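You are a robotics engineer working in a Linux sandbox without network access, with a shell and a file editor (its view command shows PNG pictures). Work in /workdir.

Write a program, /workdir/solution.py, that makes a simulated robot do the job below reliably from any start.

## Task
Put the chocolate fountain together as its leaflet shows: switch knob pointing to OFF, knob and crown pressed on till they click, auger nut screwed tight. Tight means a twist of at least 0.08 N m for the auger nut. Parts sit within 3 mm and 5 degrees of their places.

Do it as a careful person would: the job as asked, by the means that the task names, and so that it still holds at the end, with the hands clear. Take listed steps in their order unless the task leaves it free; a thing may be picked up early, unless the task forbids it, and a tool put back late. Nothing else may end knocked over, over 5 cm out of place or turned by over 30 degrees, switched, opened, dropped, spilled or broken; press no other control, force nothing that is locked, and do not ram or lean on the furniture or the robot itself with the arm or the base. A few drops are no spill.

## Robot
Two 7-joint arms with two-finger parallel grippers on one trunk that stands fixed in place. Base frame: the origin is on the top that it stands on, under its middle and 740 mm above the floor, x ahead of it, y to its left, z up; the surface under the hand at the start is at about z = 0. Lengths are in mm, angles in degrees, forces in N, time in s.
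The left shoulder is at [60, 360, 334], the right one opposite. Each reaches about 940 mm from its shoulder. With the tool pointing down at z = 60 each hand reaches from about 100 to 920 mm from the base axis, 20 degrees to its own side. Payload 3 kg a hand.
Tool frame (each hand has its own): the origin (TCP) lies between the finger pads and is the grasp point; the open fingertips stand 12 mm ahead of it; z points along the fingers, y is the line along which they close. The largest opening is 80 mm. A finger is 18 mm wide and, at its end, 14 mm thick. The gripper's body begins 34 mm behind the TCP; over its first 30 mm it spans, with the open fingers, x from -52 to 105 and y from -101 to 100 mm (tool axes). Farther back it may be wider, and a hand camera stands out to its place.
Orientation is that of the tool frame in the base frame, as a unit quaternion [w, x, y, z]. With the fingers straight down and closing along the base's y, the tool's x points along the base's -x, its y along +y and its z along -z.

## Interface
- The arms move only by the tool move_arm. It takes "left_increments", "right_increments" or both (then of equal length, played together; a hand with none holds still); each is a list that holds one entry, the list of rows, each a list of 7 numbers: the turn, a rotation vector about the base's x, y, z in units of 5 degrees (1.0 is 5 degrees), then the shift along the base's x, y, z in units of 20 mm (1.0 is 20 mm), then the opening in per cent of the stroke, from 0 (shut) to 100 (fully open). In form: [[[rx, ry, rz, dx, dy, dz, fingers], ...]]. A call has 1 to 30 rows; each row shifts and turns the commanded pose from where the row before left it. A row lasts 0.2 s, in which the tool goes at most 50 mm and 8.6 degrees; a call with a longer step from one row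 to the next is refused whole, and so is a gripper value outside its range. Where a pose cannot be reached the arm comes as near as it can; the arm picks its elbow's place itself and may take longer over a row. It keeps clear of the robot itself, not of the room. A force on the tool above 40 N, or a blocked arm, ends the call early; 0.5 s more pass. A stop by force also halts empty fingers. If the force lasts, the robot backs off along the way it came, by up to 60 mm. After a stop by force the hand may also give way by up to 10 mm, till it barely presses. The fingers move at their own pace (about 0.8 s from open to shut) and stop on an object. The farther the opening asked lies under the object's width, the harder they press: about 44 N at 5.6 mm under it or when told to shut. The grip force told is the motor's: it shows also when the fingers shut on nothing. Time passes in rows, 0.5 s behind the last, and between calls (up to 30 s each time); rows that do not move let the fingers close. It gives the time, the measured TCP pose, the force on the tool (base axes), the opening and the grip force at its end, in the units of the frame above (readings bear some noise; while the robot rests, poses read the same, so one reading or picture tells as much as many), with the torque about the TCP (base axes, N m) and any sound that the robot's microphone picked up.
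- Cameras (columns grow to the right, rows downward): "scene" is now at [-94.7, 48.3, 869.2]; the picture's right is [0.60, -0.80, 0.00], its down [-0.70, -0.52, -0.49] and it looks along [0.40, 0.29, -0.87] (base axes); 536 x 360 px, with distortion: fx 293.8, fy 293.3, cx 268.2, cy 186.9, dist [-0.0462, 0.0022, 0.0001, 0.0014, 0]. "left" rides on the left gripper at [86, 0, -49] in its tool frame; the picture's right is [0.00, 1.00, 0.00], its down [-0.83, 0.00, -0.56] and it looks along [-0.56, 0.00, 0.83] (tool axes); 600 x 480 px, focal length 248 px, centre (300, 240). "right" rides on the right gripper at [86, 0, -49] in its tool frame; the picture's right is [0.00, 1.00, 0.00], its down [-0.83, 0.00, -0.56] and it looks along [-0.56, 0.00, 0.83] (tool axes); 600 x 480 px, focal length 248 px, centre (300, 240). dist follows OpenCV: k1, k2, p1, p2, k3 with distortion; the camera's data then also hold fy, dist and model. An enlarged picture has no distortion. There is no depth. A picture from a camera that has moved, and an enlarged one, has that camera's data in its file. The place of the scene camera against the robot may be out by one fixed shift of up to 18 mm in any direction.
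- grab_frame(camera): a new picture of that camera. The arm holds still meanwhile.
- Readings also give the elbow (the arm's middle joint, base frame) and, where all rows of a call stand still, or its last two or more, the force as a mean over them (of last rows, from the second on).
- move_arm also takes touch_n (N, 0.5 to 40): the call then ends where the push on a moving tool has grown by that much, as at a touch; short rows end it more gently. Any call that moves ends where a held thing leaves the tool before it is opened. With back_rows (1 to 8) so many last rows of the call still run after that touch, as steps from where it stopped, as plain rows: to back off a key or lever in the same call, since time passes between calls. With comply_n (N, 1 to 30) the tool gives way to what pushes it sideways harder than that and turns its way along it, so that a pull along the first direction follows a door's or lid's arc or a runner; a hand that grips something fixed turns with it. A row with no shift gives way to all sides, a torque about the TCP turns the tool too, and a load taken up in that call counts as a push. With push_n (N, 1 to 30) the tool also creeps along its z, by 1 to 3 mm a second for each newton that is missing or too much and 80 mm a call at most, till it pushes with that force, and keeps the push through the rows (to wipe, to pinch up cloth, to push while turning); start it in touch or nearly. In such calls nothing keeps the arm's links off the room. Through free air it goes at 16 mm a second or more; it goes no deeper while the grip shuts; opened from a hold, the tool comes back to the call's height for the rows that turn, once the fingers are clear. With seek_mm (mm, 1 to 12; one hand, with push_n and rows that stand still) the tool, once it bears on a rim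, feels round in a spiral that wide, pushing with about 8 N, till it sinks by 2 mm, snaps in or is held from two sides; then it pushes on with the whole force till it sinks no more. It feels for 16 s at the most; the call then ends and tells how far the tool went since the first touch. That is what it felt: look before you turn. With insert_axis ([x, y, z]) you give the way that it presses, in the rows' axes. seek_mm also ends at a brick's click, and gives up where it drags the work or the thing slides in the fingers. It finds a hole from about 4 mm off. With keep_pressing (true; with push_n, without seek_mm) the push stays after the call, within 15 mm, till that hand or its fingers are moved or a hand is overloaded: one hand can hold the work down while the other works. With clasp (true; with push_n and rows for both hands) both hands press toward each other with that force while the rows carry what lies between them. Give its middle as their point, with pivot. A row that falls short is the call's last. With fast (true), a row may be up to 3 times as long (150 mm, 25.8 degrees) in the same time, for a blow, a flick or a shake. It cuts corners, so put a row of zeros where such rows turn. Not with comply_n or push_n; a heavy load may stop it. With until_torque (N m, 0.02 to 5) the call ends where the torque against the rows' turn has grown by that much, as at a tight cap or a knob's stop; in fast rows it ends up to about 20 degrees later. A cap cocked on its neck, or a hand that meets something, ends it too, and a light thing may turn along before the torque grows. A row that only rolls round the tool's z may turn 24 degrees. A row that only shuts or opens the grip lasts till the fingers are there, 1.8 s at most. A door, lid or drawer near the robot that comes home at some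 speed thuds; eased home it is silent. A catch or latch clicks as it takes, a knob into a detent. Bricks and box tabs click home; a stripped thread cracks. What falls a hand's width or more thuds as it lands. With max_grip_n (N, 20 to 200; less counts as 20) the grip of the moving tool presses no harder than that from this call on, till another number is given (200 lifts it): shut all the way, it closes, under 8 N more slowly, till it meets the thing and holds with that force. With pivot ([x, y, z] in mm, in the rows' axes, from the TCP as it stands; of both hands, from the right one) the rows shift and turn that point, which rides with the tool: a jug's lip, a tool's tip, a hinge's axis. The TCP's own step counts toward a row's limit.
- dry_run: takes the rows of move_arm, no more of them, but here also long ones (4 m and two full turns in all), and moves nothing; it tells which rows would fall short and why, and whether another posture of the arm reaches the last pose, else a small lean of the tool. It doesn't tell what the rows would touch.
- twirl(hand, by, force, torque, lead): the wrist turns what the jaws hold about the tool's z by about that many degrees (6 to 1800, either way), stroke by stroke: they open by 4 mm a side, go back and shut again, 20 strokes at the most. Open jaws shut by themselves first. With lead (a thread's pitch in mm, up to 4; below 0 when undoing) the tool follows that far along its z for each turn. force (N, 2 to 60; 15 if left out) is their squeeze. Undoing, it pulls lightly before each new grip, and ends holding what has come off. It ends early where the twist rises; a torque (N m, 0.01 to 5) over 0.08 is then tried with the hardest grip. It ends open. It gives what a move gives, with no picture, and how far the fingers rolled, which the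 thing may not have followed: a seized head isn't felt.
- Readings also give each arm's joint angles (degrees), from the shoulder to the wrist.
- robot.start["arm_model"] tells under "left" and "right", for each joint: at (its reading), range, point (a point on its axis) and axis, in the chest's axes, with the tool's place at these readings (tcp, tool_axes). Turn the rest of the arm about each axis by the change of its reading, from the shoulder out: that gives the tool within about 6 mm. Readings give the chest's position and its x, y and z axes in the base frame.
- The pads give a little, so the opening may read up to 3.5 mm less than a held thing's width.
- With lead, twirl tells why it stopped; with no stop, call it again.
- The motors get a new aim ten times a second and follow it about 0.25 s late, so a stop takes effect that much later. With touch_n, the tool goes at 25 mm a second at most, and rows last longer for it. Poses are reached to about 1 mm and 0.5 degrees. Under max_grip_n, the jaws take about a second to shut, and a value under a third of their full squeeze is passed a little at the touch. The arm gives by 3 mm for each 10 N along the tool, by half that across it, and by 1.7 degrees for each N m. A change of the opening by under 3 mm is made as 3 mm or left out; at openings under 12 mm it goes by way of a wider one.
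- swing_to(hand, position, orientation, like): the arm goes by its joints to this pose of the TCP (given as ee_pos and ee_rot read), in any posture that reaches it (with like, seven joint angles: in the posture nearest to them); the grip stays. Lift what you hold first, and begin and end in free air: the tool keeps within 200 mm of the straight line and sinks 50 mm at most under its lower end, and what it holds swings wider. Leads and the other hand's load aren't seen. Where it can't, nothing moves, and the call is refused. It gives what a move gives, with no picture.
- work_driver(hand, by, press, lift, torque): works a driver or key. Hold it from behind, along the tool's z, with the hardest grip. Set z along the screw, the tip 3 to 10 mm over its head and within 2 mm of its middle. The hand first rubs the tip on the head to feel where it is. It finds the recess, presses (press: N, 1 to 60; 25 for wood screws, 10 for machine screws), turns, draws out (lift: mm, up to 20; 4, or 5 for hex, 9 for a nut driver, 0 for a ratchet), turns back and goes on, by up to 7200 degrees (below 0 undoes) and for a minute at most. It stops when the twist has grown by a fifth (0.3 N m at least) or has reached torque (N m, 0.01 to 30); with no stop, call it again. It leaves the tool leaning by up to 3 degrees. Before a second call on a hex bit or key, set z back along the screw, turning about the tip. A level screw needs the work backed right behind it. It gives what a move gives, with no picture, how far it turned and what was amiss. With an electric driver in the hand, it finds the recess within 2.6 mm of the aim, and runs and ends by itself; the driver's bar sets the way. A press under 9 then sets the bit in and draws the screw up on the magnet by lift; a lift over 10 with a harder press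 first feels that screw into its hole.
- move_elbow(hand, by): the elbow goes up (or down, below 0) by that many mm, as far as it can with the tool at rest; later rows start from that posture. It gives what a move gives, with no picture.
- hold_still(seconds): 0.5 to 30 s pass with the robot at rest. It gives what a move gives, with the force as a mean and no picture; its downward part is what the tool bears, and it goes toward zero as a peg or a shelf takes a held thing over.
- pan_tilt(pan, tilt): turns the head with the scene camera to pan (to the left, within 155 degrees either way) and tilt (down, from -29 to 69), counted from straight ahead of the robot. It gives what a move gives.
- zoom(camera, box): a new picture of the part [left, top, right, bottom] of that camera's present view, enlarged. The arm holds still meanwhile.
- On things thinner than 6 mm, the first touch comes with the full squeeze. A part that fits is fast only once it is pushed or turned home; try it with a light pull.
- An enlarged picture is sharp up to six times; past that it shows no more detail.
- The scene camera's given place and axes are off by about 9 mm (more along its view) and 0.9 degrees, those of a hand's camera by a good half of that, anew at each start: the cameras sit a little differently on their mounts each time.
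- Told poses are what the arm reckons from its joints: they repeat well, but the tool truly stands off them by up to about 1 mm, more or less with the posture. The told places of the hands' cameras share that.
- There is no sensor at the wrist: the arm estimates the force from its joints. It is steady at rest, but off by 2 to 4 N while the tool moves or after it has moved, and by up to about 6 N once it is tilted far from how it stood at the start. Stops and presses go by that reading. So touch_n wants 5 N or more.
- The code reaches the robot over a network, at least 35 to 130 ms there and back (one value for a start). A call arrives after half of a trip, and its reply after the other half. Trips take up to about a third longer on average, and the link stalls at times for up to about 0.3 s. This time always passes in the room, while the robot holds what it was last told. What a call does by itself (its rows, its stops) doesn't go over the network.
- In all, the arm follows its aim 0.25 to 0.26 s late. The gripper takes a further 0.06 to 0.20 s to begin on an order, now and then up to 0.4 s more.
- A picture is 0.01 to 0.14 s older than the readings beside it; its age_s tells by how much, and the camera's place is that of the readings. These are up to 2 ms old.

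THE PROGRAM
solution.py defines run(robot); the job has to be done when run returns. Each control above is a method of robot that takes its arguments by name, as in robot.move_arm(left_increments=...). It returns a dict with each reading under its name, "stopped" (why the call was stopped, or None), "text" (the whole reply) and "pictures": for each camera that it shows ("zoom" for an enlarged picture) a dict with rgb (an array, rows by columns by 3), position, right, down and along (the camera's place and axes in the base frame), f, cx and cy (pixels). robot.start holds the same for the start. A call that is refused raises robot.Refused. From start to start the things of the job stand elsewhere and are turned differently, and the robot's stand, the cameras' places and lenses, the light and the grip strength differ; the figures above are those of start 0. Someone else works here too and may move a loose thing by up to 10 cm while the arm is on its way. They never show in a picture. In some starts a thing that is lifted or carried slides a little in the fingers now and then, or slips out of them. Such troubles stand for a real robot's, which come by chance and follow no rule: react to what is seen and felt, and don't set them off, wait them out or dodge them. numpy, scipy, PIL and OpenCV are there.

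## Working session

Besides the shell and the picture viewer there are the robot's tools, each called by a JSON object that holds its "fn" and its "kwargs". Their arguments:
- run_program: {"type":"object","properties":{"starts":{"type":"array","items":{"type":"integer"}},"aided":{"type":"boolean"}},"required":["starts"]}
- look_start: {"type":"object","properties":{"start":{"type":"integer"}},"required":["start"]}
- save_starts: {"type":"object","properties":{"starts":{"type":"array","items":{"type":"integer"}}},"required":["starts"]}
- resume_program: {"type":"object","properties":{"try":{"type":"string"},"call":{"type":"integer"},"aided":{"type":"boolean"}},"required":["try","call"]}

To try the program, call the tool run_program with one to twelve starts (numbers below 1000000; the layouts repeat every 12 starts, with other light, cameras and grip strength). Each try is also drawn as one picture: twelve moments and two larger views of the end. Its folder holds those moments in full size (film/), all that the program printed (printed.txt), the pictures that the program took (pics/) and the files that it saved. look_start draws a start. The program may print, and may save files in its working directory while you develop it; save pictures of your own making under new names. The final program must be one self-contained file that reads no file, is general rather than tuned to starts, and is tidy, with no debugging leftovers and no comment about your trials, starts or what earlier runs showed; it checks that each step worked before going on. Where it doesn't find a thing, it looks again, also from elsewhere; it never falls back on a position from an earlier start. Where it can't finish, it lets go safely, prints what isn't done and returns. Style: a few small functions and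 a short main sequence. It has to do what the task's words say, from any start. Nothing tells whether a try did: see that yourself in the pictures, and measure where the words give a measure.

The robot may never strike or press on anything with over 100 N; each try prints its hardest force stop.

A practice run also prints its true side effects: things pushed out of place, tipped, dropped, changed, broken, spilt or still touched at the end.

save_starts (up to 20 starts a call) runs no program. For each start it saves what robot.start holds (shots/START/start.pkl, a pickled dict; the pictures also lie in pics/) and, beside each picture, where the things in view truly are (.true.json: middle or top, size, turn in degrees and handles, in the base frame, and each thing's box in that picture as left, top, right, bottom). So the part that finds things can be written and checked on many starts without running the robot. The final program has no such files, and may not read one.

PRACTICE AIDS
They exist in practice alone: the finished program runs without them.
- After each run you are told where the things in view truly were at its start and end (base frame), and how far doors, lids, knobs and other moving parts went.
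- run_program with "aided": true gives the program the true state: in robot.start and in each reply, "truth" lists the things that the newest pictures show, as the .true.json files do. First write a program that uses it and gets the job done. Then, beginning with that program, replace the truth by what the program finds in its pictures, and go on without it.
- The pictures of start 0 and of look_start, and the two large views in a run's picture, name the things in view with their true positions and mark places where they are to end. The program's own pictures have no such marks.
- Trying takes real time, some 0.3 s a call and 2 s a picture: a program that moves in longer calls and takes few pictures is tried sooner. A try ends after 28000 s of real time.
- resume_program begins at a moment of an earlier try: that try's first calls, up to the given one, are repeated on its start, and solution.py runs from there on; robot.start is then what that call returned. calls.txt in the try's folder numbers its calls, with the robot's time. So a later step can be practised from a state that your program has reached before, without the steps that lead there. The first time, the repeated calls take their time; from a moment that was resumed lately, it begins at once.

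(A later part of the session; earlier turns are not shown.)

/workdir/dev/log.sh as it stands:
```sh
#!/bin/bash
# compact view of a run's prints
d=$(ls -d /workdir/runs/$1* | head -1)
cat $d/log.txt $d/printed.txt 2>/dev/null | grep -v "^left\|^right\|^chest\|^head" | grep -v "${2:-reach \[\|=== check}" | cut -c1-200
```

```bash
cd /workdir; ls; ls runs | tail -20; dev/log.sh 048 | head -150
```

```text
dev
pics
runs
shots
solution.py
src
start0
v
041_start66
041_start67
042_start68
042_start69
042_start70
042_start71
042_start72
042_start73
042_start74
042_start75
042_start76
042_start77
042_start78
042_start79
043_start73
044_start68
045_start68
046_start68
047_start72
048_start72
[298] t=499.3 move_arm stopped=None z=[417.1, 463.3, 356.6] F=[-0.4, 0.1, -1.0] gap=79.9 {'heard': 'thud'}
[316] t=527.8 any_way_up tower from [460. 150.  65.] middle [472.26 172.55  93.86] axis [ 0.18  0.07 -0.98] tilt 169 share 0.27 (22s)
[322] t=562.1 any_way_up tower from [428. 462.  36.] middle [464.95 472.31  56.44] axis [ 0.16  0.98 -0.14] tilt 98 share 0.40 (10s)
[330] t=590.5 any_way_up tower from [376. 482. 148.] middle [355.08 459.3  119.16] axis [ 0.03  0.19 -0.98] tilt 169 share 0.48 (16s)
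[338] t=626.2 any_way_up tower from [252.  50.  12.] middle [231.94  56.08  30.56] axis [-0.08  0.98 -0.16] tilt 99 share 0.32 (11s)
[345] t=652.3 any_way_up tower from [424. 318.  12.] middle [408.18 321.41   5.54] axis [-0.65 -0.74 -0.17] tilt 100 share -0.25 (15s)
[353] t=685.1 any_way_up tower from [420. 582.  12.] middle [435.15 545.92  45.43] axis [ 0.08 -0.99  0.07] tilt 86 share 0.17 (16s)
   survey: {'base': [363, 466], 'tower': [263, 50]} missing []
[375] t=732.3 fit#23 tower at [263.12  44.81  -0.89] yaw -25.2 tilt 0.0 moved [ 0.15 -5.57 -0.89] [  -0.     -0.   -117.12] share 0.28 (0.6s)
Trouble: the tower is not where it was expected.
[394] t=765.0 any_way_up tower from [262.97  50.38  65.  ] middle [269.91  27.14  46.28] axis [ 1.    0.06 -0.05] tilt 93 share 0.49 (14s)
[402] t=798.6 any_way_up tower from [246.85  49.59  65.  ] middle [256.19  24.87  62.47] axis [-0.91  0.04  0.41] tilt 66 share 0.35 (17s)
[409] t=829.4 any_way_up tower from [348. 418.  36.] middle [342.86 400.69  50.37] axis [ 0.91  0.18 -0.36] tilt 111 share 0.26 (13s)
[417] t=862.2 any_way_up tower from [312. 454. 148.] middle [354.96 431.58 105.14] axis [-0.87 -0.48 -0.11] tilt 96 share 0.49 (18s)
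[425] t=897.8 any_way_up tower from [468. 410.  12.] middle [444.02 416.18  48.53] axis [-0.43 -0.88  0.2 ] tilt 79 share 0.19 (19s)
[433] t=934.3 any_way_up tower from [416. 522.  12.] middle [385.21 511.5   15.07] axis [-0.42 -0.16 -0.9 ] tilt 154 share -0.38 (15s)
[441] t=967.6 any_way_up tower from [380. 302.  12.] middle [374.69 305.4   17.51] axis [-0.69 -0.72 -0.05] tilt 93 share -0.21 (15s)
   survey: {'base': [363, 466], 'tower': [240, 54]} missing []
[454] t=1004.8 fit#40 tower at [233.17  47.23   0.39] yaw -38.5 tilt 0.0 moved [-6.83 -6.77  0.39] [  0.     0.   111.51] share 0.28 (0.6s)
Trouble: the tower is not where it was expected.
[473] t=1039.1 any_way_up tower from [240.  54.  65.] middle [252.23  24.9   57.69] axis [-0.87  0.06  0.5 ] tilt 60 share 0.39 (17s)
[481] t=1076.0 any_way_up tower from [228.  50.  65.] middle [240.68  26.58  67.23] axis [ 0.24  0.03 -0.97] tilt 166 share 0.38 (17s)
[488] t=1107.4 any_way_up tower from [348. 414.  36.] middle [344.77 399.38  51.39] axis [-0.07 -0.89 -0.45] tilt 117 share 0.23 (13s)
[496] t=1140.4 any_way_up tower from [316. 454. 148.] middle [328.68 427.07 143.96] axis [-0.33 -0.51 -0.8 ] tilt 143 share 0.45 (20s)
[504] t=1179.9 any_way_up tower from [468. 422.  12.] middle [455.02 415.98  36.45] axis [-0.29 -0.95 -0.12] tilt 97 share 0.28 (10s)
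[512] t=1208.2 any_way_up tower from [400. 526.  12.] middle [374.5  486.85  44.02] axis [-0.23  0.92 -0.32] tilt 109 share -0.01 (12s)
[520] t=1238.8 any_way_up tower from [380. 298.  12.] middle [395.2  301.15  23.67] axis [ 0.18  0.96 -0.22] tilt 103 share 0.12 (13s)
   survey: {'base': [363, 466], 'tower': [308, 74]} missing []
[533] t=1274.2 fit#57 tower at [305.15  60.5   -0.6 ] yaw 3.9 tilt 0.0 moved [ -2.85 -13.5   -0.6 ] [  0.     0.   153.94] share 0.28 (0.4s)
Trouble: the tower is not where it was expected.
[552] t=1310.3 any_way_up tower from [308.  74.  65.] middle [307.08  49.58  79.14] axis [ 0.21 -0.33 -0.92] tilt 157 share 0.45 (16s)
[560] t=1346.5 any_way_up tower from [238.54  50.82  65.  ] middle [249.07  18.67  60.34] axis [-0.38 -0.62 -0.69] tilt 134 share 0.37 (16s)
[567] t=1376.5 any_way_up tower from [344. 418.  44.] middle [350.9  404.46  58.06] axis [ 0.09 -0.52 -0.85] tilt 148 share 0.22 (17s)
[575] t=1412.1 any_way_up tower from [464. 414.  12.] middle [465.18 415.75  45.38] axis [ 0.21 -0.74 -0.63] tilt 129 share 0.34 (20s)
[583] t=1450.6 any_way_up tower from [312. 458. 156.] middle [319.67 440.76 127.73] axis [-0.45 -0.55 -0.71] tilt 135 share 0.49 (19s)
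[590] t=1486.4 any_way_up tower from [404. 522.  12.] middle [408.39 492.42  46.54] axis [ 0.55 -0.83 -0.09] tilt 95 share -0.03 (15s)
[598] t=1520.8 any_way_up tower from [368. 302.  12.] middle [402.71 294.25   4.39] axis [-0.15  0.98 -0.08] tilt 95 share -0.13 (18s)
   survey: {'base': [363, 466], 'tower': [212, 650]} missing []
[611] t=1560.6 fit#73 tower at [199.21 649.35  -0.01] yaw -165.5 tilt 0.0 moved [-12.86  -1.13  -0.01] [  0.    0.  -34.9] share 0.12 (0.4s)
Trouble: the tower is not where it was expected.
[630] t=1594.1 any_way_up tower from [212.07 650.49  65.  ] middle [199.43 653.2  108.58] axis [0.52 0.01 0.86] tilt 31 share 0.20 (23s)
[638] t=1637.4 any_way_up tower from [250.92  47.07  65.  ] middle [250.56  14.3   62.79] axis [-0.41 -0.66 -0.63] tilt 129 share 0.38 (20s)
[645] t=1670.8 any_way_up tower from [348. 414.  36.] middle [321.2  418.65  49.57] axis [-0.92 -0.17  0.34] tilt 70 share 0.14 (14s)
[653] t=1704.3 any_way_up tower from [316. 454. 148.] middle [352.4  426.   102.25] axis [-0.94 -0.29  0.19] tilt 79 share 0.73 (12s)
[661] t=1735.3 any_way_up tower from [468. 422.  12.] middle [454.   418.98  36.44] axis [-0.32 -0.94 -0.1 ] tilt 96 share 0.30 (16s)
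[669] t=1770.5 any_way_up tower from [416. 502.  92.] middle [388.56 468.8   95.51] axis [ 0.16 -0.51 -0.85] tilt 148 share 0.45 (16s)
[677] t=1805.8 any_way_up tower from [380. 298.  12.] middle [398.95 294.57   4.78] axis [-0.03  1.   -0.06] tilt 94 share -0.12 (11s)
   survey: {'base': [363, 466], 'tower': [413, 445]} missing []
[689] t=1842.6 move_arm stopped=stopped in row 10 (left hand): TOUCH z=[154.8, 772.4, 116.9] F=[0.5, 1.0, 4.0] gap=31.1 {}
[695] t=1851.3 fit#82 tower at [155.41 773.51  -0.39] yaw -83.6 tilt 0.0 moved [ 3.41  3.51 -0.39] [  0.     0.   126.43] share 0.92 (0.4s)
[698] t=1855.2 fit#83 tower at [155.7  774.04  -0.24] yaw -83.6 tilt 0.0 moved [ 0.3   0.53 -0.24] [ 0.    0.   -0.02] share 0.90 (0.4s)
[703] t=1862.9 fit#84 tower HELD at [155.43 773.51  49.51] yaw -83.4 tilt 0.1 moved [-0.79  0.39  0.22] [ 0.2  -0.18  0.04] share 0.89 (0.3s)
[703] t=1862.9 fit#85 tower HELD at [155.44 773.5   49.51] yaw -83.5 tilt 0.1 moved [-0.78  0.38  0.22] [ 0.2  -0.18  0.02] share 0.88 (0.2s)
[706] t=1867.1 fit#86 basin at [363.1  465.86  51.15] yaw -62.9 tilt 0.0 moved [ 0.15 -0.42 -0.16] [ 0.    0.   -1.67] share 0.97 (0.3s)
[708] t=1869.6 fit#87 tower HELD at [363.65 465.84 211.93] yaw -63.4 tilt 0.2 moved [ 0.22  0.14 -0.01] [ 0.05 -0.08 -0.24] share 0.89 (0.4s)
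[708] t=1869.6 fit#88 tower HELD at [363.65 465.86 211.92] yaw -63.4 tilt 0.2 moved [ 0.22  0.15 -0.01] [ 0.05 -0.08 -0.25] share 0.90 (0.2s)
   fed tower [-0.24  0.25  0.99] [-0.2 -1.8 -2.3]
[714] t=1886.1 fit#89 tower at [363.77 465.65  54.85] yaw -62.9 tilt 0.1 moved [ 0.67 -0.21  0.71] [ 0.06  0.02 -0.06] share 0.91 (0.3s)
t ALL DONE
t 1886.1 calls 714
.  74.  65.] middle [307.08  49.58  79.14] axis [ 0.21 -0.33 -0.92] tilt 157 share 0.45 (16s)
[560] t=1346.5 any_way_up tower from [238.54  50.82  65.  ] middle [249.07  18.67  60.34] axis [-0.38 -0.62 -0.69] tilt 134 share 0.37 (16s)
[567] t=1376.5 any_way_up tower from [344. 418.  44.] middle [350.9  404.46  58.06] axis [ 0.09 -0.52 -0.85] tilt 148 share 0.22 (17s)
[575] t=1412.1 any_way_up tower from [464. 414.  12.] middle [465.18 415.75  45.38] axis [ 0.21 -0.74 -0.63] tilt 129 share 0.34 (20s)
[583] t=1450.6 any_way_up tower from [312. 458. 156.] middle [319.67 440.76 127.73] axis [-0.45 -0.55 -0.71] tilt 135 share 0.49 (19s)
[590] t=1486.4 any_way_up tower from [404. 522.  12.] middle [408.39 492.42  46.54] axis [ 0.55 -0.83 -0.09] tilt 95 share -0.03 (15s)
[598] t=1520.8 any_way_up tower from [368. 302.  12.] middle [402.71 294.25   4.39] axis [-0.15  0.98 -0.08] tilt 95 share -0.13 (18s)
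   survey: {'base': [363, 466], 'tower': [212, 650]} missing []
[611] t=1560.6 fit#73 tower at [199.21 649.35  -0.01] yaw -165.5 tilt 0.0 moved [-12.86  -1.13  -0.01] [  0.    0.  -34.9] share 0.12 (0.4s)
Trouble: the tower is not where it was expected.
[630] t=1594.1 any_way_up tower from [212.07 650.49  65.  ] middle [199.43 653.2  108.58] axis [0.52 0.01 0.86] tilt 31 share 0.20 (23s)
[638] t=1637.4 any_way_up tower from [250.92  47.07  65.  ] middle [250.56  14.3   62.79] axis [-0.41 -0.66 -0.63] tilt 129 share 0.38 (20s)
[645] t=1670.8 any_way_up tower from [348. 414.  36.] middle [321.2  418.65  49.57] axis [-0.92 -0.17  0.34] tilt 70 share 0.14 (14s)
[653] t=1704.3 any_way_up tower from [316. 454. 148.] middle [352.4  426.   102.25] axis [-0.94 -0.29  0.19] tilt 79 share 0.73 (12s)
[661] t=1735.3 any_way_up tower from [468. 422.  12.] middle [454.   418.98  36.44] axis [-0.32 -0.94 -0.1 ] tilt 96 share 0.30 (16s)
[669] t=1770.5 any_way_up tower from [416. 502.  92.] middle [388.56 468.8   95.51] axis [ 0.16 -0.51 -0.85] tilt 148 share 0.45 (16s)
[677] t=1805.8 any_way_up tower from [380. 298.  12.] middle [398.95 294.57   4.78] axis [-0.03  1.   -0.06] tilt 94 share -0.12 (11s)
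   survey: {'base': [363, 466], 'tower': [413, 445]} missing []
[689] t=1842.6 move_arm stopped=stopped in row 10 (left hand): TOUCH z=[154.8, 772.4, 116.9] F=[0.5, 1.0, 4.0] gap=31.1 {}
[695] t=1851.3 fit#82 tower at [155.41 773.51  -0.39] yaw -83.6 tilt 0.0 moved [ 3.41  3.51 -0.39] [  0.     0.   126.43] share 0.92 (0.4s)
[698] t=1855.2 fit#83 tower at [155.7  774.04  -0.24] yaw -83.6 tilt 0.0 moved [ 0.3   0.53 -0.24] [ 0.    0.   -0.02] share 0.90 (0.4s)
[703] t=1862.9 fit#84 tower HELD at [155.43 773.51  49.51] yaw -83.4 tilt 0.1 moved [-0.79  0.39  0.22] [ 0.2  -0.18  0.04] share 0.89 (0.3s)
[703] t=1862.9 fit#85 tower HELD at [155.44 773.5   49.51] yaw -83.5 tilt 0.1 moved [-0.78  0.38  0.22] [ 0.2  -0.18  0.02] share 0.88 (0.2s)
[706] t=1867.1 fit#86 basin at [363.1  465.86  51.15] yaw -62.9 tilt 0.0 moved [ 0.15 -0.42 -0.16] [ 0.    0.   -1.67] share 0.97 (0.3s)
[708] t=1869.6 fit#87 tower HELD at [363.65 465.84 211.93] yaw -63.4 tilt 0.2 moved [ 0.22  0.14 -0.01] [ 0.05 -0.08 -0.24] share 0.89 (0.4s)
[708] t=1869.6 fit#88 tower HELD at [363.65 465.86 211.92] yaw -63.4 tilt 0.2 moved [ 0.22  0.15 -0.01] [ 0.05 -0.08 -0.25] share 0.90 (0.2s)
   fed tower [-0.24  0.25  0.99] [-0.2 -1.8 -2.3]
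[714] t=1886.1 fit#89 tower at [363.77 465.65  54.85] yaw -62.9 tilt 0.1 moved [ 0.67 -0.21  0.71] [ 0.06  0.02 -0.06] share 0.91 (0.3s)
t ALL DONE
t 1886.1 calls 714
```

```bash
cd /workdir; cat src/1_geometry.py src/2_parts.py
```

```text
"""Assemble the chocolate fountain in the order of its leaflet.

Every part is found with the hand cameras by fitting its outline to pictures, gripped from above,
measured again in the hand, fed onto its seat with a force limit, and checked there by eye.
The left arm builds; a part that it cannot grip upright is first set down where it can.
Lengths are in mm and angles in degrees; poses are 4 x 4 matrices in the base frame.
"""
from contextlib import suppress
from dataclasses import dataclass
from functools import cached_property
from itertools import product

import cv2
import numpy as np
from numpy.linalg import inv, norm
from scipy.optimize import least_squares
from scipy.sparse.csgraph import dijkstra
from scipy.spatial.transform import Rotation


class Stuck(Exception):
    """A step did not work out."""


class OutOfReach(Stuck):
    """The arm cannot get there in any of the ways offered."""


# ---------------------------------------------------------------- poses

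def shift(x=0., y=0., z=0.):
    pose = np.eye(4)
    pose[:3, 3] = x, y, z
    return pose


def turn(x=0., y=0., z=0.):
    pose = np.eye(4)
    pose[:3, :3] = Rotation.from_rotvec([x, y, z], degrees=True).as_matrix()
    return pose


def nudges(steps):
    """Poses for rows of (shift x, y, z, turn x, y, z)."""
    steps = np.asarray(steps, float)
    poses = np.zeros(steps.shape[:-1] + (4, 4)) + np.eye(4)
    poses[..., :3, :3] = Rotation.from_rotvec(steps[..., 3:], degrees=True).as_matrix()
    poses[..., :3, 3] = steps[..., :3]
    return poses


def apply(poses, points):
    return points @ np.swapaxes(poses[..., :3, :3], -1, -2) + poses[..., None, :3, 3]


def difference(start, end):
    """The shift and the rotation vector, in base axes, that lead from one pose to another."""
    spin = Rotation.from_matrix(end[..., :3, :3] @ np.swapaxes(start[..., :3, :3], -1, -2))
    return end[..., :3, 3] - start[..., :3, 3], spin.as_rotvec(degrees=True)


def yaw_of(pose):
    return np.degrees(np.arctan2(pose[1, 0], pose[0, 0]))


def tilt_of(pose):
    return np.degrees(np.arccos(np.clip(pose[2, 2], -1, 1)))


def upright(pose, z):
    """The same place and turn, standing straight at this height."""
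    return shift(*pose[:2, 3], z) @ turn(z=yaw_of(pose))


def pointing_down(heading=0., lean=0.):
    """The tool's turn with its camera facing `heading` and the fingers swung that way by `lean`."""
    return turn(z=heading) @ turn(y=-lean) @ turn(y=180)


# ---------------------------------------------------------------- the parts
# A part's frame has its origin in the middle of its underside, with z up.

def polar(radius, angle):
    return radius * np.cos(np.radians(angle)), radius * np.sin(np.radians(angle))


def curve(points):
    """An edge along these points. An edge is a function of the eye's place: points and tangents."""
    points = np.array(points, float)
    tangents = np.diff(points, axis=0)
    return lambda eye: ((points[1:] + points[:-1]) / 2, tangents / norm(tangents, axis=1, keepdims=True))


def line(start, end, count=8):
    return curve(np.linspace(start, end, count + 1))


def circle(radius, z, at=(0, 0)):
    count = int(12 + 1.5 * radius)
    x, y = polar(radius / np.cos(np.pi / count), np.linspace(0, 360, count + 1))
    return curve(np.c_[x + at[0], y + at[1], np.full_like(x, z)])


def skyline(radius, z):
    """The far half of a circle: the outline of a rounded top."""
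    def edge(eye):
        points, tangents = circle(radius, z)(eye)
        far = points[:, :2] @ eye[:2] < 0
        return points[far], tangents[far]
    return edge


def flanks(radius, low, high, at=(0, 0)):
    """The two outlines of an upright cylinder."""
    def edge(eye):
        away = eye[:2] - at
        half = np.arccos(min(1., radius / norm(away)))
        angles = np.degrees(np.arctan2(away[1], away[0]) + np.array([-half, half]))
        heights = np.linspace(low, high, int(3 + (high - low) / 2.5) if half > 0.9 else 0)
        points = np.array([[*np.add(at, polar(radius, a)), z] for a in angles for z in heights]).reshape(-1, 3)
        return points, np.tile([0., 0., 1.], (len(points), 1))
    return edge


def solid(low, high, outer, inner=0., at=(0, 0)):
    """An upright tube; a pair of radii (at the foot, at the top) makes it conical."""
    return [*at, low, high, *np.broadcast_to(outer, 2), *np.broadcast_to(inner, 2)]


def handle(z, width, radius=0., cant=0., at=(0, 0)):
    """A place to grip from any side: across an upright axis or, at a radius from it, across a canted wall."""
    return z, width, radius, cant, at


@dataclass(eq=False)
class Part:
    name: str
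    radius: float
    height: float
    edges: list             # what is fitted to pictures
    solids: list            # what hides edges and is in the hand's way
    skin: tuple = ()        # radius and height of a ring on it, and its tint there against the table's
    rough: list = ()        # further edges that show from afar
    marks: list = ()        # edges that tell how it is turned
    period: float = 0       # it fits again after this turn; 0 if it fits at any turn
    grip_z: float = 0       # height of the TCP when it is gripped
    width: float = 0        # its width there
    lean: float = 19        # how far the hand may lean when it mounts it
    handles: list = ()      # where it can be gripped once it has fallen
    steady: float = 0       # from this tilt it still rights itself
    onto: 'Part' = None     # what it is fed onto
    seat: tuple = ()        # its place in the base's frame
    travel: float = 0       # how far above its seat it is still free
    snug: float = 0         # how much of that way it has to be pressed or screwed

    @property
    def size(self):
        return max(self.radius, self.height / 2)

    @cached_property
    def tubes(self):
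        """Its solids as straight tubes, a cone in steps: x, y, bottom, top, outer and inner radius."""
        tubes = []
        for x, y, low, high, *radii in self.solids:
            levels = np.linspace([low, *radii[::2]], [high, *radii[1::2]], 2 + int(abs(radii[0] - radii[1]) / 8))
            tubes += [[x, y, a[0], b[0], max(a[1], b[1]), min(a[2], b[2])] for a, b in zip(levels, levels[1:])]
        return np.float32(tubes).T

    @cached_property
    def rims(self):
        """Points round the foot and the top of each of its solids."""
        return np.array([(x + dx, y + dy, z) for x, y, low, high, *radii in self.solids
                         for z, radius in zip((low, high), radii) for dx, dy in zip(*polar(radius, np.arange(0, 360, 30)))])

    def distances(self, pose, points):
        """How far these points are from each of its tubes."""
        x, y, z = np.moveaxis(np.float32(apply(inv(pose), points)), -1, 0)[..., None]
        at_x, at_y, low, high, outer, inner = self.tubes
        radius = np.hypot(x - at_x, y - at_y)
        return np.hypot(radius - radius.clip(inner, outer), z - z.clip(low, high))


def resting(part, pose):
    """This pose, raised or lowered till the part touches the table."""
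    return shift(z=-apply(pose, part.rims)[:, 2].min()) @ pose


def gaps_to(scene, points):
    """How far each of these points is from the parts of a scene."""
    return np.min([part.distances(pose, points).min(-1) for part, pose in scene.items()], 0)


def tier(name, bore, skirt, height, seat_z):
    collar, inside = bore + 3.3, np.sqrt(bore ** 2 - 9 ** 2)
    slope = np.degrees(np.arctan2(height - 10, skirt - collar))
    inward, upward = polar(7, slope)
    handles = [handle(height - 2, 2 * collar), handle(8.5, skirt - inside, (skirt + inside) / 2),
               handle(upward, 3, skirt - 1.5 - inward, -90 - slope)]        # collar, bore to rim, skirt
    return Part(name, skirt, height,
                [circle(bore, height), skyline(bore + 2.9, height - 0.1), skyline(bore, height - 13.35),
                 circle(skirt, 0), flanks(collar, height - 8, height - 1.5)],
                [solid(height - 13.3, height - 0.3, collar, bore),
                 solid(0, height - 10, (skirt, collar), (skirt - 3, bore + 1))],
                (0.77 * skirt, 7, -0.45, 0.39, 0.26), grip_z=height + 3.5, width=2 * collar, handles=handles, steady=30,
                onto=TOWER, seat=(0, 0, seat_z), travel=201 - seat_z)


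PINS = [polar(36, angle) for angle in (60, 180, 300)]
FLIGHT = np.array([(*polar(12.1, 30 * k), 16.7 + 1.45 * k) for k in range(61)])     # the corners of the auger's screw

BASE = Part('base', 75, 80,
            [circle(50, 52), flanks(15.9, 54, 63), circle(15.9, 52), skyline(15.85, 64)],
            [solid(0, 52, (75, 64)), solid(52, 64, 16), solid(64, 80, 3), solid(0, 26, 44, at=(88, 0))],
            (58, 50, -0.07, 0.88, 0.42),
            marks=[line((75, side * 44, 26), (115, side * 41, 26)) for side in (-1, 1)]
            + [line((130, -25, 26), (130, 25, 26))], period=360, grip_z=67, width=32, seat=(0, 0, 0))
SHAFT = Part('switch shaft', 3, 11, [circle(2.25, 11), flanks(3, 3, 9.5)], [solid(0, 11, (3, 2.2))], seat=(102, 0, 26))
KNOB = Part('switch knob', 14, 17,
            [skyline(13.15, 16.2), circle(13.7, 0), flanks(13.85, 1, 10)], [solid(0, 16, (13.7, 13))],
            (10, 17, -0.5, 0.08, -0.02),
            marks=[line((-2.1, side * 4.1, 17.5), (12.3, 0, 17.5), 16) for side in (-1, 1)]
            + [line((-2.1, -4, 17.5), (-2.1, 4, 17.5))], period=360,
            grip_z=17, width=28, lean=31, handles=[handle(9, 28)], steady=35,
            onto=SHAFT, seat=(102, 0, 26), travel=12, snug=2)
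BASIN = Part('basin', 80, 44,
             [circle(16.45, 12), circle(47.1, 3), flanks(20, 4, 10)],
             [solid(0, 12, 20, 16.4), solid(0, 3, 47, 16.4), solid(2, 34, (48, 80), (46, 77.5)),
              solid(34, 44, 80, 77.5)] + [solid(3, 14, (3, 2), at=pin) for pin in PINS],
             rough=[circle(78, 44)],
             marks=[edge for pin in PINS for edge in (circle(2.05, 14, pin), flanks(3, 4, 12, pin))], period=120,
             grip_z=16.5, width=40, lean=8, handles=[handle(13.5, 40), handle(37, 3, 79)], steady=20,
             onto=BASE, seat=(0, 0, 52), travel=29)
STAND = Part('drying stand', 28, 24, [circle(27, 12), circle(28, 0)], [solid(0, 12, 28), solid(12, 24, 3)],
             (22, 12, 0.19, 0.29, 0.42))
AUGER = Part('auger', 12, 134,
             [flanks(5, 107, 124), circle(4.3, 125), circle(2, 134), flanks(3, 126, 132), flanks(9.5, 1, 13),
              circle(9.5, 0)],
             [solid(0, 16, 9.5), solid(18, 86, 10.5), solid(16, 124.5, 5), solid(125, 134, (3, 2))],
             marks=[curve(FLIGHT), curve(FLIGHT[:49] - [0, 0, 1.5]), line(FLIGHT[60], (5.5, 0, 104), 16)]
             + [line(FLIGHT[k], FLIGHT[k + 1], 8) for k in range(48, 60)], period=90,
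             grip_z=121, width=10, handles=[handle(116, 10), handle(55, 24), handle(8, 19)], steady=3,
             onto=BASIN, seat=(0, 0, 66), travel=15)
TOWER = Part('tower', 42.5, 130,
             [circle(13.35, 130), skyline(15.5, 129.8), flanks(16, 104, 128), flanks(19.5, 80, 100), flanks(23, 56, 76),
              flanks(26.5, 24, 52)],
             [solid(102, 130, 16, 13.5), solid(78, 102, 19.5, 13.5), solid(54, 78, 23, 13.5),
              solid(20, 54, 26.5, 13.5)] + [solid(0, 12, 6.5, 3.4, pin) for pin in PINS],
             rough=[circle(16, 130), circle(19, 102), circle(22.5, 78), circle(26, 54)],
             marks=[edge for pin in PINS for edge in (circle(3.35, 12, pin), circle(6.4, 11.7, pin))], period=120,
             grip_z=118, width=32, steady=12,
             handles=[handle(116, 32), handle(66, 46), handle(40, 53)] + [handle(6, 13, at=pin) for pin in PINS],
             onto=BASIN, seat=(0, 0, 55), travel=146)
LARGE = tier('large tier', 23.45, 60, 26, 95)
MEDIUM = tier('medium tier', 19.95, 49, 25, 122)
SMALL = tier('small tier', 16.45, 38, 24, 147)
CROWN = Part('crown', 20.5, 18,
             [circle(17.45, 18), circle(5.9, 13.5), flanks(20.5, 13, 17), skyline(20.4, 17.8), circle(19.5, 0.3)],
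             [solid(0, 17.8, (19.5, 20.3), 17.5), solid(8, 11, 18, 13.5), solid(8, 13.5, 8.7, 5.9)],
             (19, 18, -0.35, 0.25, 0.13), grip_z=17, width=41, handles=[handle(10, 41)], steady=35,
             onto=TOWER, seat=(0, 0, 176), travel=25, snug=2)
NUT = Part('auger nut', 12, 23,
           [skyline(11.25, 22.6), flanks(11.85, 14, 21), circle(11.8, 12.5), flanks(8, 1, 8), circle(8, 0)],
           [solid(0, 12, 8), solid(12.5, 22.4, (11.8, 11))],
           (6, 23, 0.67, 0.12, 0.08), grip_z=24, width=24, lean=0, handles=[handle(17, 24), handle(0, 16)], steady=18,
           onto=AUGER, seat=(0, 0, 191), travel=10, snug=6)
TIERS = [LARGE, MEDIUM, SMALL]
STEPS = [KNOB, BASIN, AUGER, TOWER, *TIERS, CROWN, NUT]
```

```bash
cd /workdir; cat src/3_arm.py
```

```text
# ---------------------------------------------------------------- an arm

HAND = np.array([[0, y, z, r] for y in (-80, -40, 0, 40, 80) for z, r in ((-56, 23), (-85, 29))]      # as balls
                + [[x, side * y, z, r] for side in (-1, 1) for x, y, z, r in
                   ((0, 88, -47, 14), (-34, 14, -66, 22), (92, 10, -56, 18), (0, 65, -125, 26))]
                + [[58, 0, -78, 12], [0, 0, -130, 46], [0, 0, -180, 48], [0, 0, -235, 48]], float)
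EASY = 0, 0, 0, 140, 0, 40, 0       # a plain posture, with the elbow up
PALM = 34.                  # how far the palm lies behind the TCP
PEDESTAL = (97, 102), (135, 87), (300, 64)       # height and radius of what the hand must avoid at an arm's foot
LEAFLETS = 488., 54.        # the leaflets' stands: x of their foot, and their slope
NEIGHBOUR = 15., 140.       # the next job's things lie right of this y and are up to this high


def finger_balls(opening):
    return [[0, side * (opening / 2 + y), z, r] for side in (-1, 1) for y, z, r in ((8, 3, 10), (13, -20, 12))]


class Arm:
    """One arm: its readings, its kinematics, and its simple moves."""

    def __init__(self, robot, side):
        self.robot, self.side = robot, side
        model, chest = robot.start['arm_model'][side], np.array(robot.start['chest position'])
        self.zero, self.limits = np.array(model['at']), np.array(model['range'])
        self.points, self.axes = np.array(model['point']) + chest, np.array(model['axis'])
        self.tool = shift(*model['tcp'] + chest)
        self.tool[:3, :3] = Rotation.from_matrix(np.transpose(model['tool_axes'])).as_matrix()
        self.clicked = False
        self.read(robot.start)
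        self.aim, self.opening = self.pose, 80.
        self.mount = inv(self.pose) @ camera_pose(robot.start['pictures'][side])
        self.correction = np.eye(4)     # from the camera's told pose to its true one
        self.part, self.held = None, None       # what the hand holds, and its pose in the tool frame

    def read(self, reply):
        w, x, y, z = reply[self.side + '_ee_rot']
        self.pose = shift(*reply[self.side + '_ee_pos'])
        self.pose[:3, :3] = Rotation.from_quat([x, y, z, w]).as_matrix()
        self.joints = np.array(reply[self.side + '_joint angles'])
        self.force = np.array(reply[self.side + '_wrist_force'])
        self.gap = reply[self.side + '_finger_gap']
        self.clicked |= any(sound in (reply.get('heard') or '') for sound in ('snap', 'click'))
        return reply

    def links(self, postures):
        """For each posture: the tool's pose, and a point on each joint's axis and its direction."""
        link = np.tile(np.eye(4), (len(postures), 1, 1))
        points, axes = [], []
        for point, axis, angles in zip(self.points, self.axes, (postures - self.zero).T):
            points.append(apply(link, point[None])[:, 0])
            axes.append(link[:, :3, :3] @ axis)
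            link = link @ shift(*point) @ nudges(np.outer(angles, [0, 0, 0, *axis])) @ shift(*-point)
        return link @ self.tool, np.stack(points, 1), np.stack(axes, 1)

    def guess(self, poses):
        """The plain posture with the first joint turned toward each pose and the last one rolled to it."""
        postures = np.tile(np.array(EASY, float), (len(poses), 1))
        now, wanted = ((pose[:, :2, 3] - self.points[0, :2]) @ [1, 1j] for pose in (self.links(postures)[0], poses))
        postures[:, 0] += np.angle(wanted / now, deg=True) * self.axes[0, 2]
        roll = yaw_of((inv(self.links(postures)[0]) @ poses).transpose(1, 2, 0))
        postures[:, 6] += roll * np.sign(self.axes[6] @ self.tool[:3, 2])
        middle = self.limits.mean(1)
        return (postures - middle + 180) % 360 + middle - 180

    def solve(self, poses, postures, rounds=35):
        """Inverse kinematics from these starting postures; also tells which of them arrived."""
        low, high = self.limits[:, 0] + 3, self.limits[:, 1] - 3
        for _ in range(rounds):
            tools, points, axes = self.links(postures)
            offset, spin = difference(tools, poses)
            error = np.c_[offset / 200, np.radians(spin)]
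            slopes = np.concatenate([np.cross(axes, tools[:, None, :3, 3] - points) / 200, axes], 2)
            for _ in range(2):
                stiffness = slopes.transpose(0, 2, 1) @ slopes + 1e-3 * np.eye(6)
                step = np.degrees(slopes @ np.linalg.solve(stiffness, error[..., None]))[..., 0]
                slopes[np.where(step < 0, postures <= low, postures >= high)] = 0
            step *= 25 / np.maximum(25, np.abs(step).max(1, keepdims=True))
            postures = np.clip(postures + step, low, high)
        return postures, norm(error, axis=1) < 2e-3

    def balls(self, postures, ignore=()):
        """The arm as balls (x, y, z, radius): its fixed end, and its wrist, hand, fingers and load."""
        tools, points, axes = self.links(postures)
        shoulder, elbow, wrist = points[:, 0], points[:, 3], points[:, 5]
        forearm = axes[:, 4] * np.sign(np.sum(axes[:, 4] * (elbow - wrist), 1, keepdims=True))
        upper = [(shoulder, 60), (shoulder - [0, 0, 70], 60)]
        upper += [(shoulder + side * 72 * axes[:, 1], 60) for side in (-1, 1)]
        upper += [(shoulder + share * (elbow - shoulder), 66) for share in (0.35, 0.7)]
        upper += [(elbow + side * 50 * axes[:, 3], 60) for side in (-1, 1)]
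        lower = [(wrist + along * forearm, 58) for along in (0, 90, 180, 270)]
        lower += [(wrist + side * 60 * axes[:, 5], 48) for side in (-1, 1)]
        carried = finger_balls(self.opening)
        if self.part and self.part not in ignore:
            size = min(self.part.radius, self.part.height / 2)
            rim = [(*polar(self.part.radius - size, a), z) for a in range(0, 360, 45)
                   for z in np.linspace(size, self.part.height - size, 3)]
            carried += [[*point, size] for point in apply(self.held, np.unique(np.round(rim), axis=0))]
        hand = np.r_[HAND, carried]

        def stack(balls):
            return np.stack([np.c_[centre, np.full(len(centre), radius)] for centre, radius in balls], 1)
        on_tool = np.dstack([apply(tools, hand[:, :3]), np.tile(hand[:, 3], (len(tools), 1))])
        return stack(upper), np.concatenate([stack(lower), on_tool], 1)

    def rows(self, path, speed=0):
        """The rows that lead through these poses; without a speed, one long row for each."""
        rows = []
        for start, end, speed in zip([self.aim, *path], path, np.broadcast_to(speed, len(path))):
            offset, spin = difference(start, end)
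            count = int(np.ceil(max(1, 5 * norm(offset) / speed, norm(spin) / min(8.4, speed / 8)))) if speed else 1
            rows += [[*(spin / count / 5).tolist(), *(offset / count / 20).tolist(), self.opening / 0.8]] * count
        return rows

    def move(self, *path, speed=120., **options):
        """Go straight from pose to pose; returns the last reply."""
        rows = self.rows(path, speed)
        for first in range(0, len(rows), 30):
            reply = self.read(self.robot.move_arm(**{self.side + '_increments': [rows[first:first + 30]]}, **options))
            if reply['stopped']:
                self.aim = self.pose
                if self.part and 'left the tool' in reply['stopped']:
                    part, self.part = self.part, None
                    raise Stuck(f'the {part.name} slipped out of the fingers')
                return reply
        lag = np.concatenate(difference(np.eye(4), inv(path[-1]) @ self.pose))
        self.aim = path[-1] @ nudges(lag * 0.4 * (norm(self.force) < 6))      # in free air, learn from the readings
        return reply

    def can_move(self, *path):
        try:
            return 'short' not in self.robot.dry_run(**{self.side + '_increments': [self.rows(path)]})['text']
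        except self.robot.Refused:
            return False

    def fingers(self, opening, **options):
        self.opening = float(opening)
        return self.move(self.aim, **options)


# ---------------------------------------------------------------- planning

def ball_gaps(these, those):
    """For each posture, the least distance between two sets of balls."""
    distances = norm(these[:, :, None, :3] - those[:, None, :, :3], axis=3)
    return (distances - these[:, :, None, 3] - those[:, None, :, 3]).min((1, 2))


def clearance(cell, arm, postures, ignore=()):
    """For each posture, how far the arm and its load stay from each other thing, and how high above the table."""
    upper, lower = arm.balls(postures, ignore)
    x, y, z, radius = np.moveaxis(lower, 2, 0)
    foot, slope = LEAFLETS[0], np.radians(LEAFLETS[1])
    gaps = [np.maximum((foot - x) * np.sin(slope) + z * np.cos(slope), z - 280),
            np.maximum(y - NEIGHBOUR[0], z - NEIGHBOUR[1]),
            np.where(np.arange(z.shape[1]) < len(HAND) + 6, z - 4, np.inf)]        # fingers and load may touch the table
    posts = [(0, 0, 900, 60)] + [(*each.points[0, :2], *step) for each in (cell.left, cell.right) for step in PEDESTAL]
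    gaps += [np.hypot(np.maximum(np.hypot(x - px, y - py) - size, 0), np.maximum(z - top, 0))
             for px, py, top, size in posts]
    gaps += [part.distances(pose, lower[..., :3]).min(2) for part, pose in cell.where.items() if part not in ignore]
    other = cell.left if arm is cell.right else cell.right
    own = [ball_gaps(lower[:, 4:], upper[:, :4]),
           ball_gaps(np.concatenate([upper, lower], 1), np.concatenate(other.balls(other.joints[None], ignore), 1))]
    return np.r_[(np.array(gaps) - radius).min(2), own].T, (z - radius).min(1)


def plan(cell, arm, options, ignore=(), bias=0.):
    """Rank options, each a chain of tool poses that the arm is to pass.

    Returns (cost, index of the option, posture at its first pose) for those that are possible, best first.
    """
    if not len(options):
        return []
    options = np.array(options)
    which, cost = np.arange(len(options)), np.zeros(len(options)) + bias
    postures = arm.guess(options[:, -1])
    for step in reversed(range(options.shape[1])):
        postures, arrived = arm.solve(options[which, step], postures, 25)
        gap = clearance(cell, arm, postures, ignore)[0].min(1)
        slack = np.minimum(postures - arm.limits[:, 0], arm.limits[:, 1] - postures).min(1)
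        cost += (3 * np.maximum(0, 30 - gap) + 15 * np.maximum(0, 10 - gap) + 6 * np.maximum(0, 10 - slack)) / options.shape[1]
        good = arrived & (gap > 2) & np.isfinite(cost) & (np.abs(postures[:, [2, 4]]) < [30, 70]).all(1)
        postures, cost, which = postures[good], cost[good], which[good]
        if not good.any():
            return []
    cost += 0.15 * np.abs(postures - arm.joints).max(1) + np.abs(postures[:, [2, 4]]) @ [0.5, 0.2]
    return [(cost[i], which[i], postures[i]) for i in np.argsort(cost)]


def least_costs(cell, arm, groups, ignore=(), bias=0.):
    """For each of these equally large groups of chains, the cost of its best chain."""
    costs = np.full(len(groups), np.inf)
    for cost, index, _ in plan(cell, arm, [chain for group in groups for chain in group], ignore, bias)[::-1]:
        costs[index // len(groups[0])] = cost
    return costs


def route(cell, arm, goal):
    """Postures that lead to `goal` well clear of things, an empty hand high and a load low: a lazy roadmap search."""
    def risks(postures):
        gaps, lowest = clearance(cell, arm, postures)
        possible = (gaps > least).all(1) & (lowest > 5) & (arm.links(postures)[0][:, 2, 2] < flattest)
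        height = np.abs(lowest - 35) / 150 if arm.part else 0.4 * np.maximum(0, 1 - lowest / 150)
        return np.where(possible, 0.1 + 3 * np.maximum(0, 1 - gaps.min(1) / 45) ** 2 + height, np.inf)

    ends = np.array([arm.joints, goal])
    least = np.minimum(8, clearance(cell, arm, ends)[0].min(0) - 1.5)
    flattest = max(-0.45, *arm.links(ends)[0][:, 2, 2] + 0.15)
    between = ends[0] + cell.rng.uniform(0, 1, (130, 1)).round(1) * (ends[1] - ends[0])
    tools = arm.links(between)[0]
    tools[:, :3, 3] += cell.rng.uniform([-90, -90, 0], [120, 90, 250], (130, 3)) * cell.rng.uniform(0.2, 1.2, (130, 1))
    tools[:45, 2, 3] = arm.links(ends)[0][:, 2, 3].min()
    between = arm.solve(tools, between, 6)[0]
    between[:, 3] = np.minimum(between[:, 3], max(165, *ends[:, 3]))
    nodes = np.r_[ends, between]
    places, risk = arm.links(nodes)[0][:, :3, 3], risks(nodes)
    turning = np.abs(nodes[:, None] - nodes).max(2) + 20
    spans = norm(places[:, None] - places, axis=2) + 1
    costs = turning + spans * ((risk[:, None] + risk) / 2 + spans / 250)       # guesses, till a leg has been checked
    costs[0, 1], known = turning[0, 1], set()
    while len(known) < 600:
        lengths, before = dijkstra(costs, indices=0, return_predecessors=True)
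        if np.isinf(lengths[1]):
            break
        path = [1]
        while path[0]:
            path.insert(0, before[path[0]])
        legs = list(zip(path, path[1:]))
        if known.issuperset(legs):
            step = max(6.5, sum(turning[leg] for leg in legs) / 22)
            return np.concatenate([np.linspace(nodes[a], nodes[b], int((turning[a, b] - 20) / step) + 2)[1:]
                                   for a, b in legs])
        for a, b in set(legs) - known:
            postures = np.linspace(nodes[a], nodes[b], 20)
            length = norm(np.diff(arm.links(postures)[0][:, :3, 3], axis=0), axis=1).sum() + 1
            costs[a, b] = turning[a, b] + length * risks(postures).mean()
        known.update(legs)
    return None


def reach(cell, arm, options, ignore=(), bias=0.):
    """Go by a clear way to the first pose of the best of these chains (see plan); returns which chain it is."""
    for _, index, posture in (plan(cell, arm, options, ignore, bias) * 3)[:8]:
        way, chain = route(cell, arm, posture), options[index]
        if way is not None and arm.can_move(*(path := arm.links(way)[0][:-1]), *chain):
            speeds = np.clip(10 * clearance(cell, arm, np.r_[way, way[-1:]])[0].min(1), 100, 240)
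            if arm.move(*path, chain[0], chain[0], speed=speeds)['stopped']:
                raise Stuck(f'the {arm.side} arm was stopped on its way')
            return index
    raise OutOfReach(f'the {arm.side} arm cannot reach the place')
```

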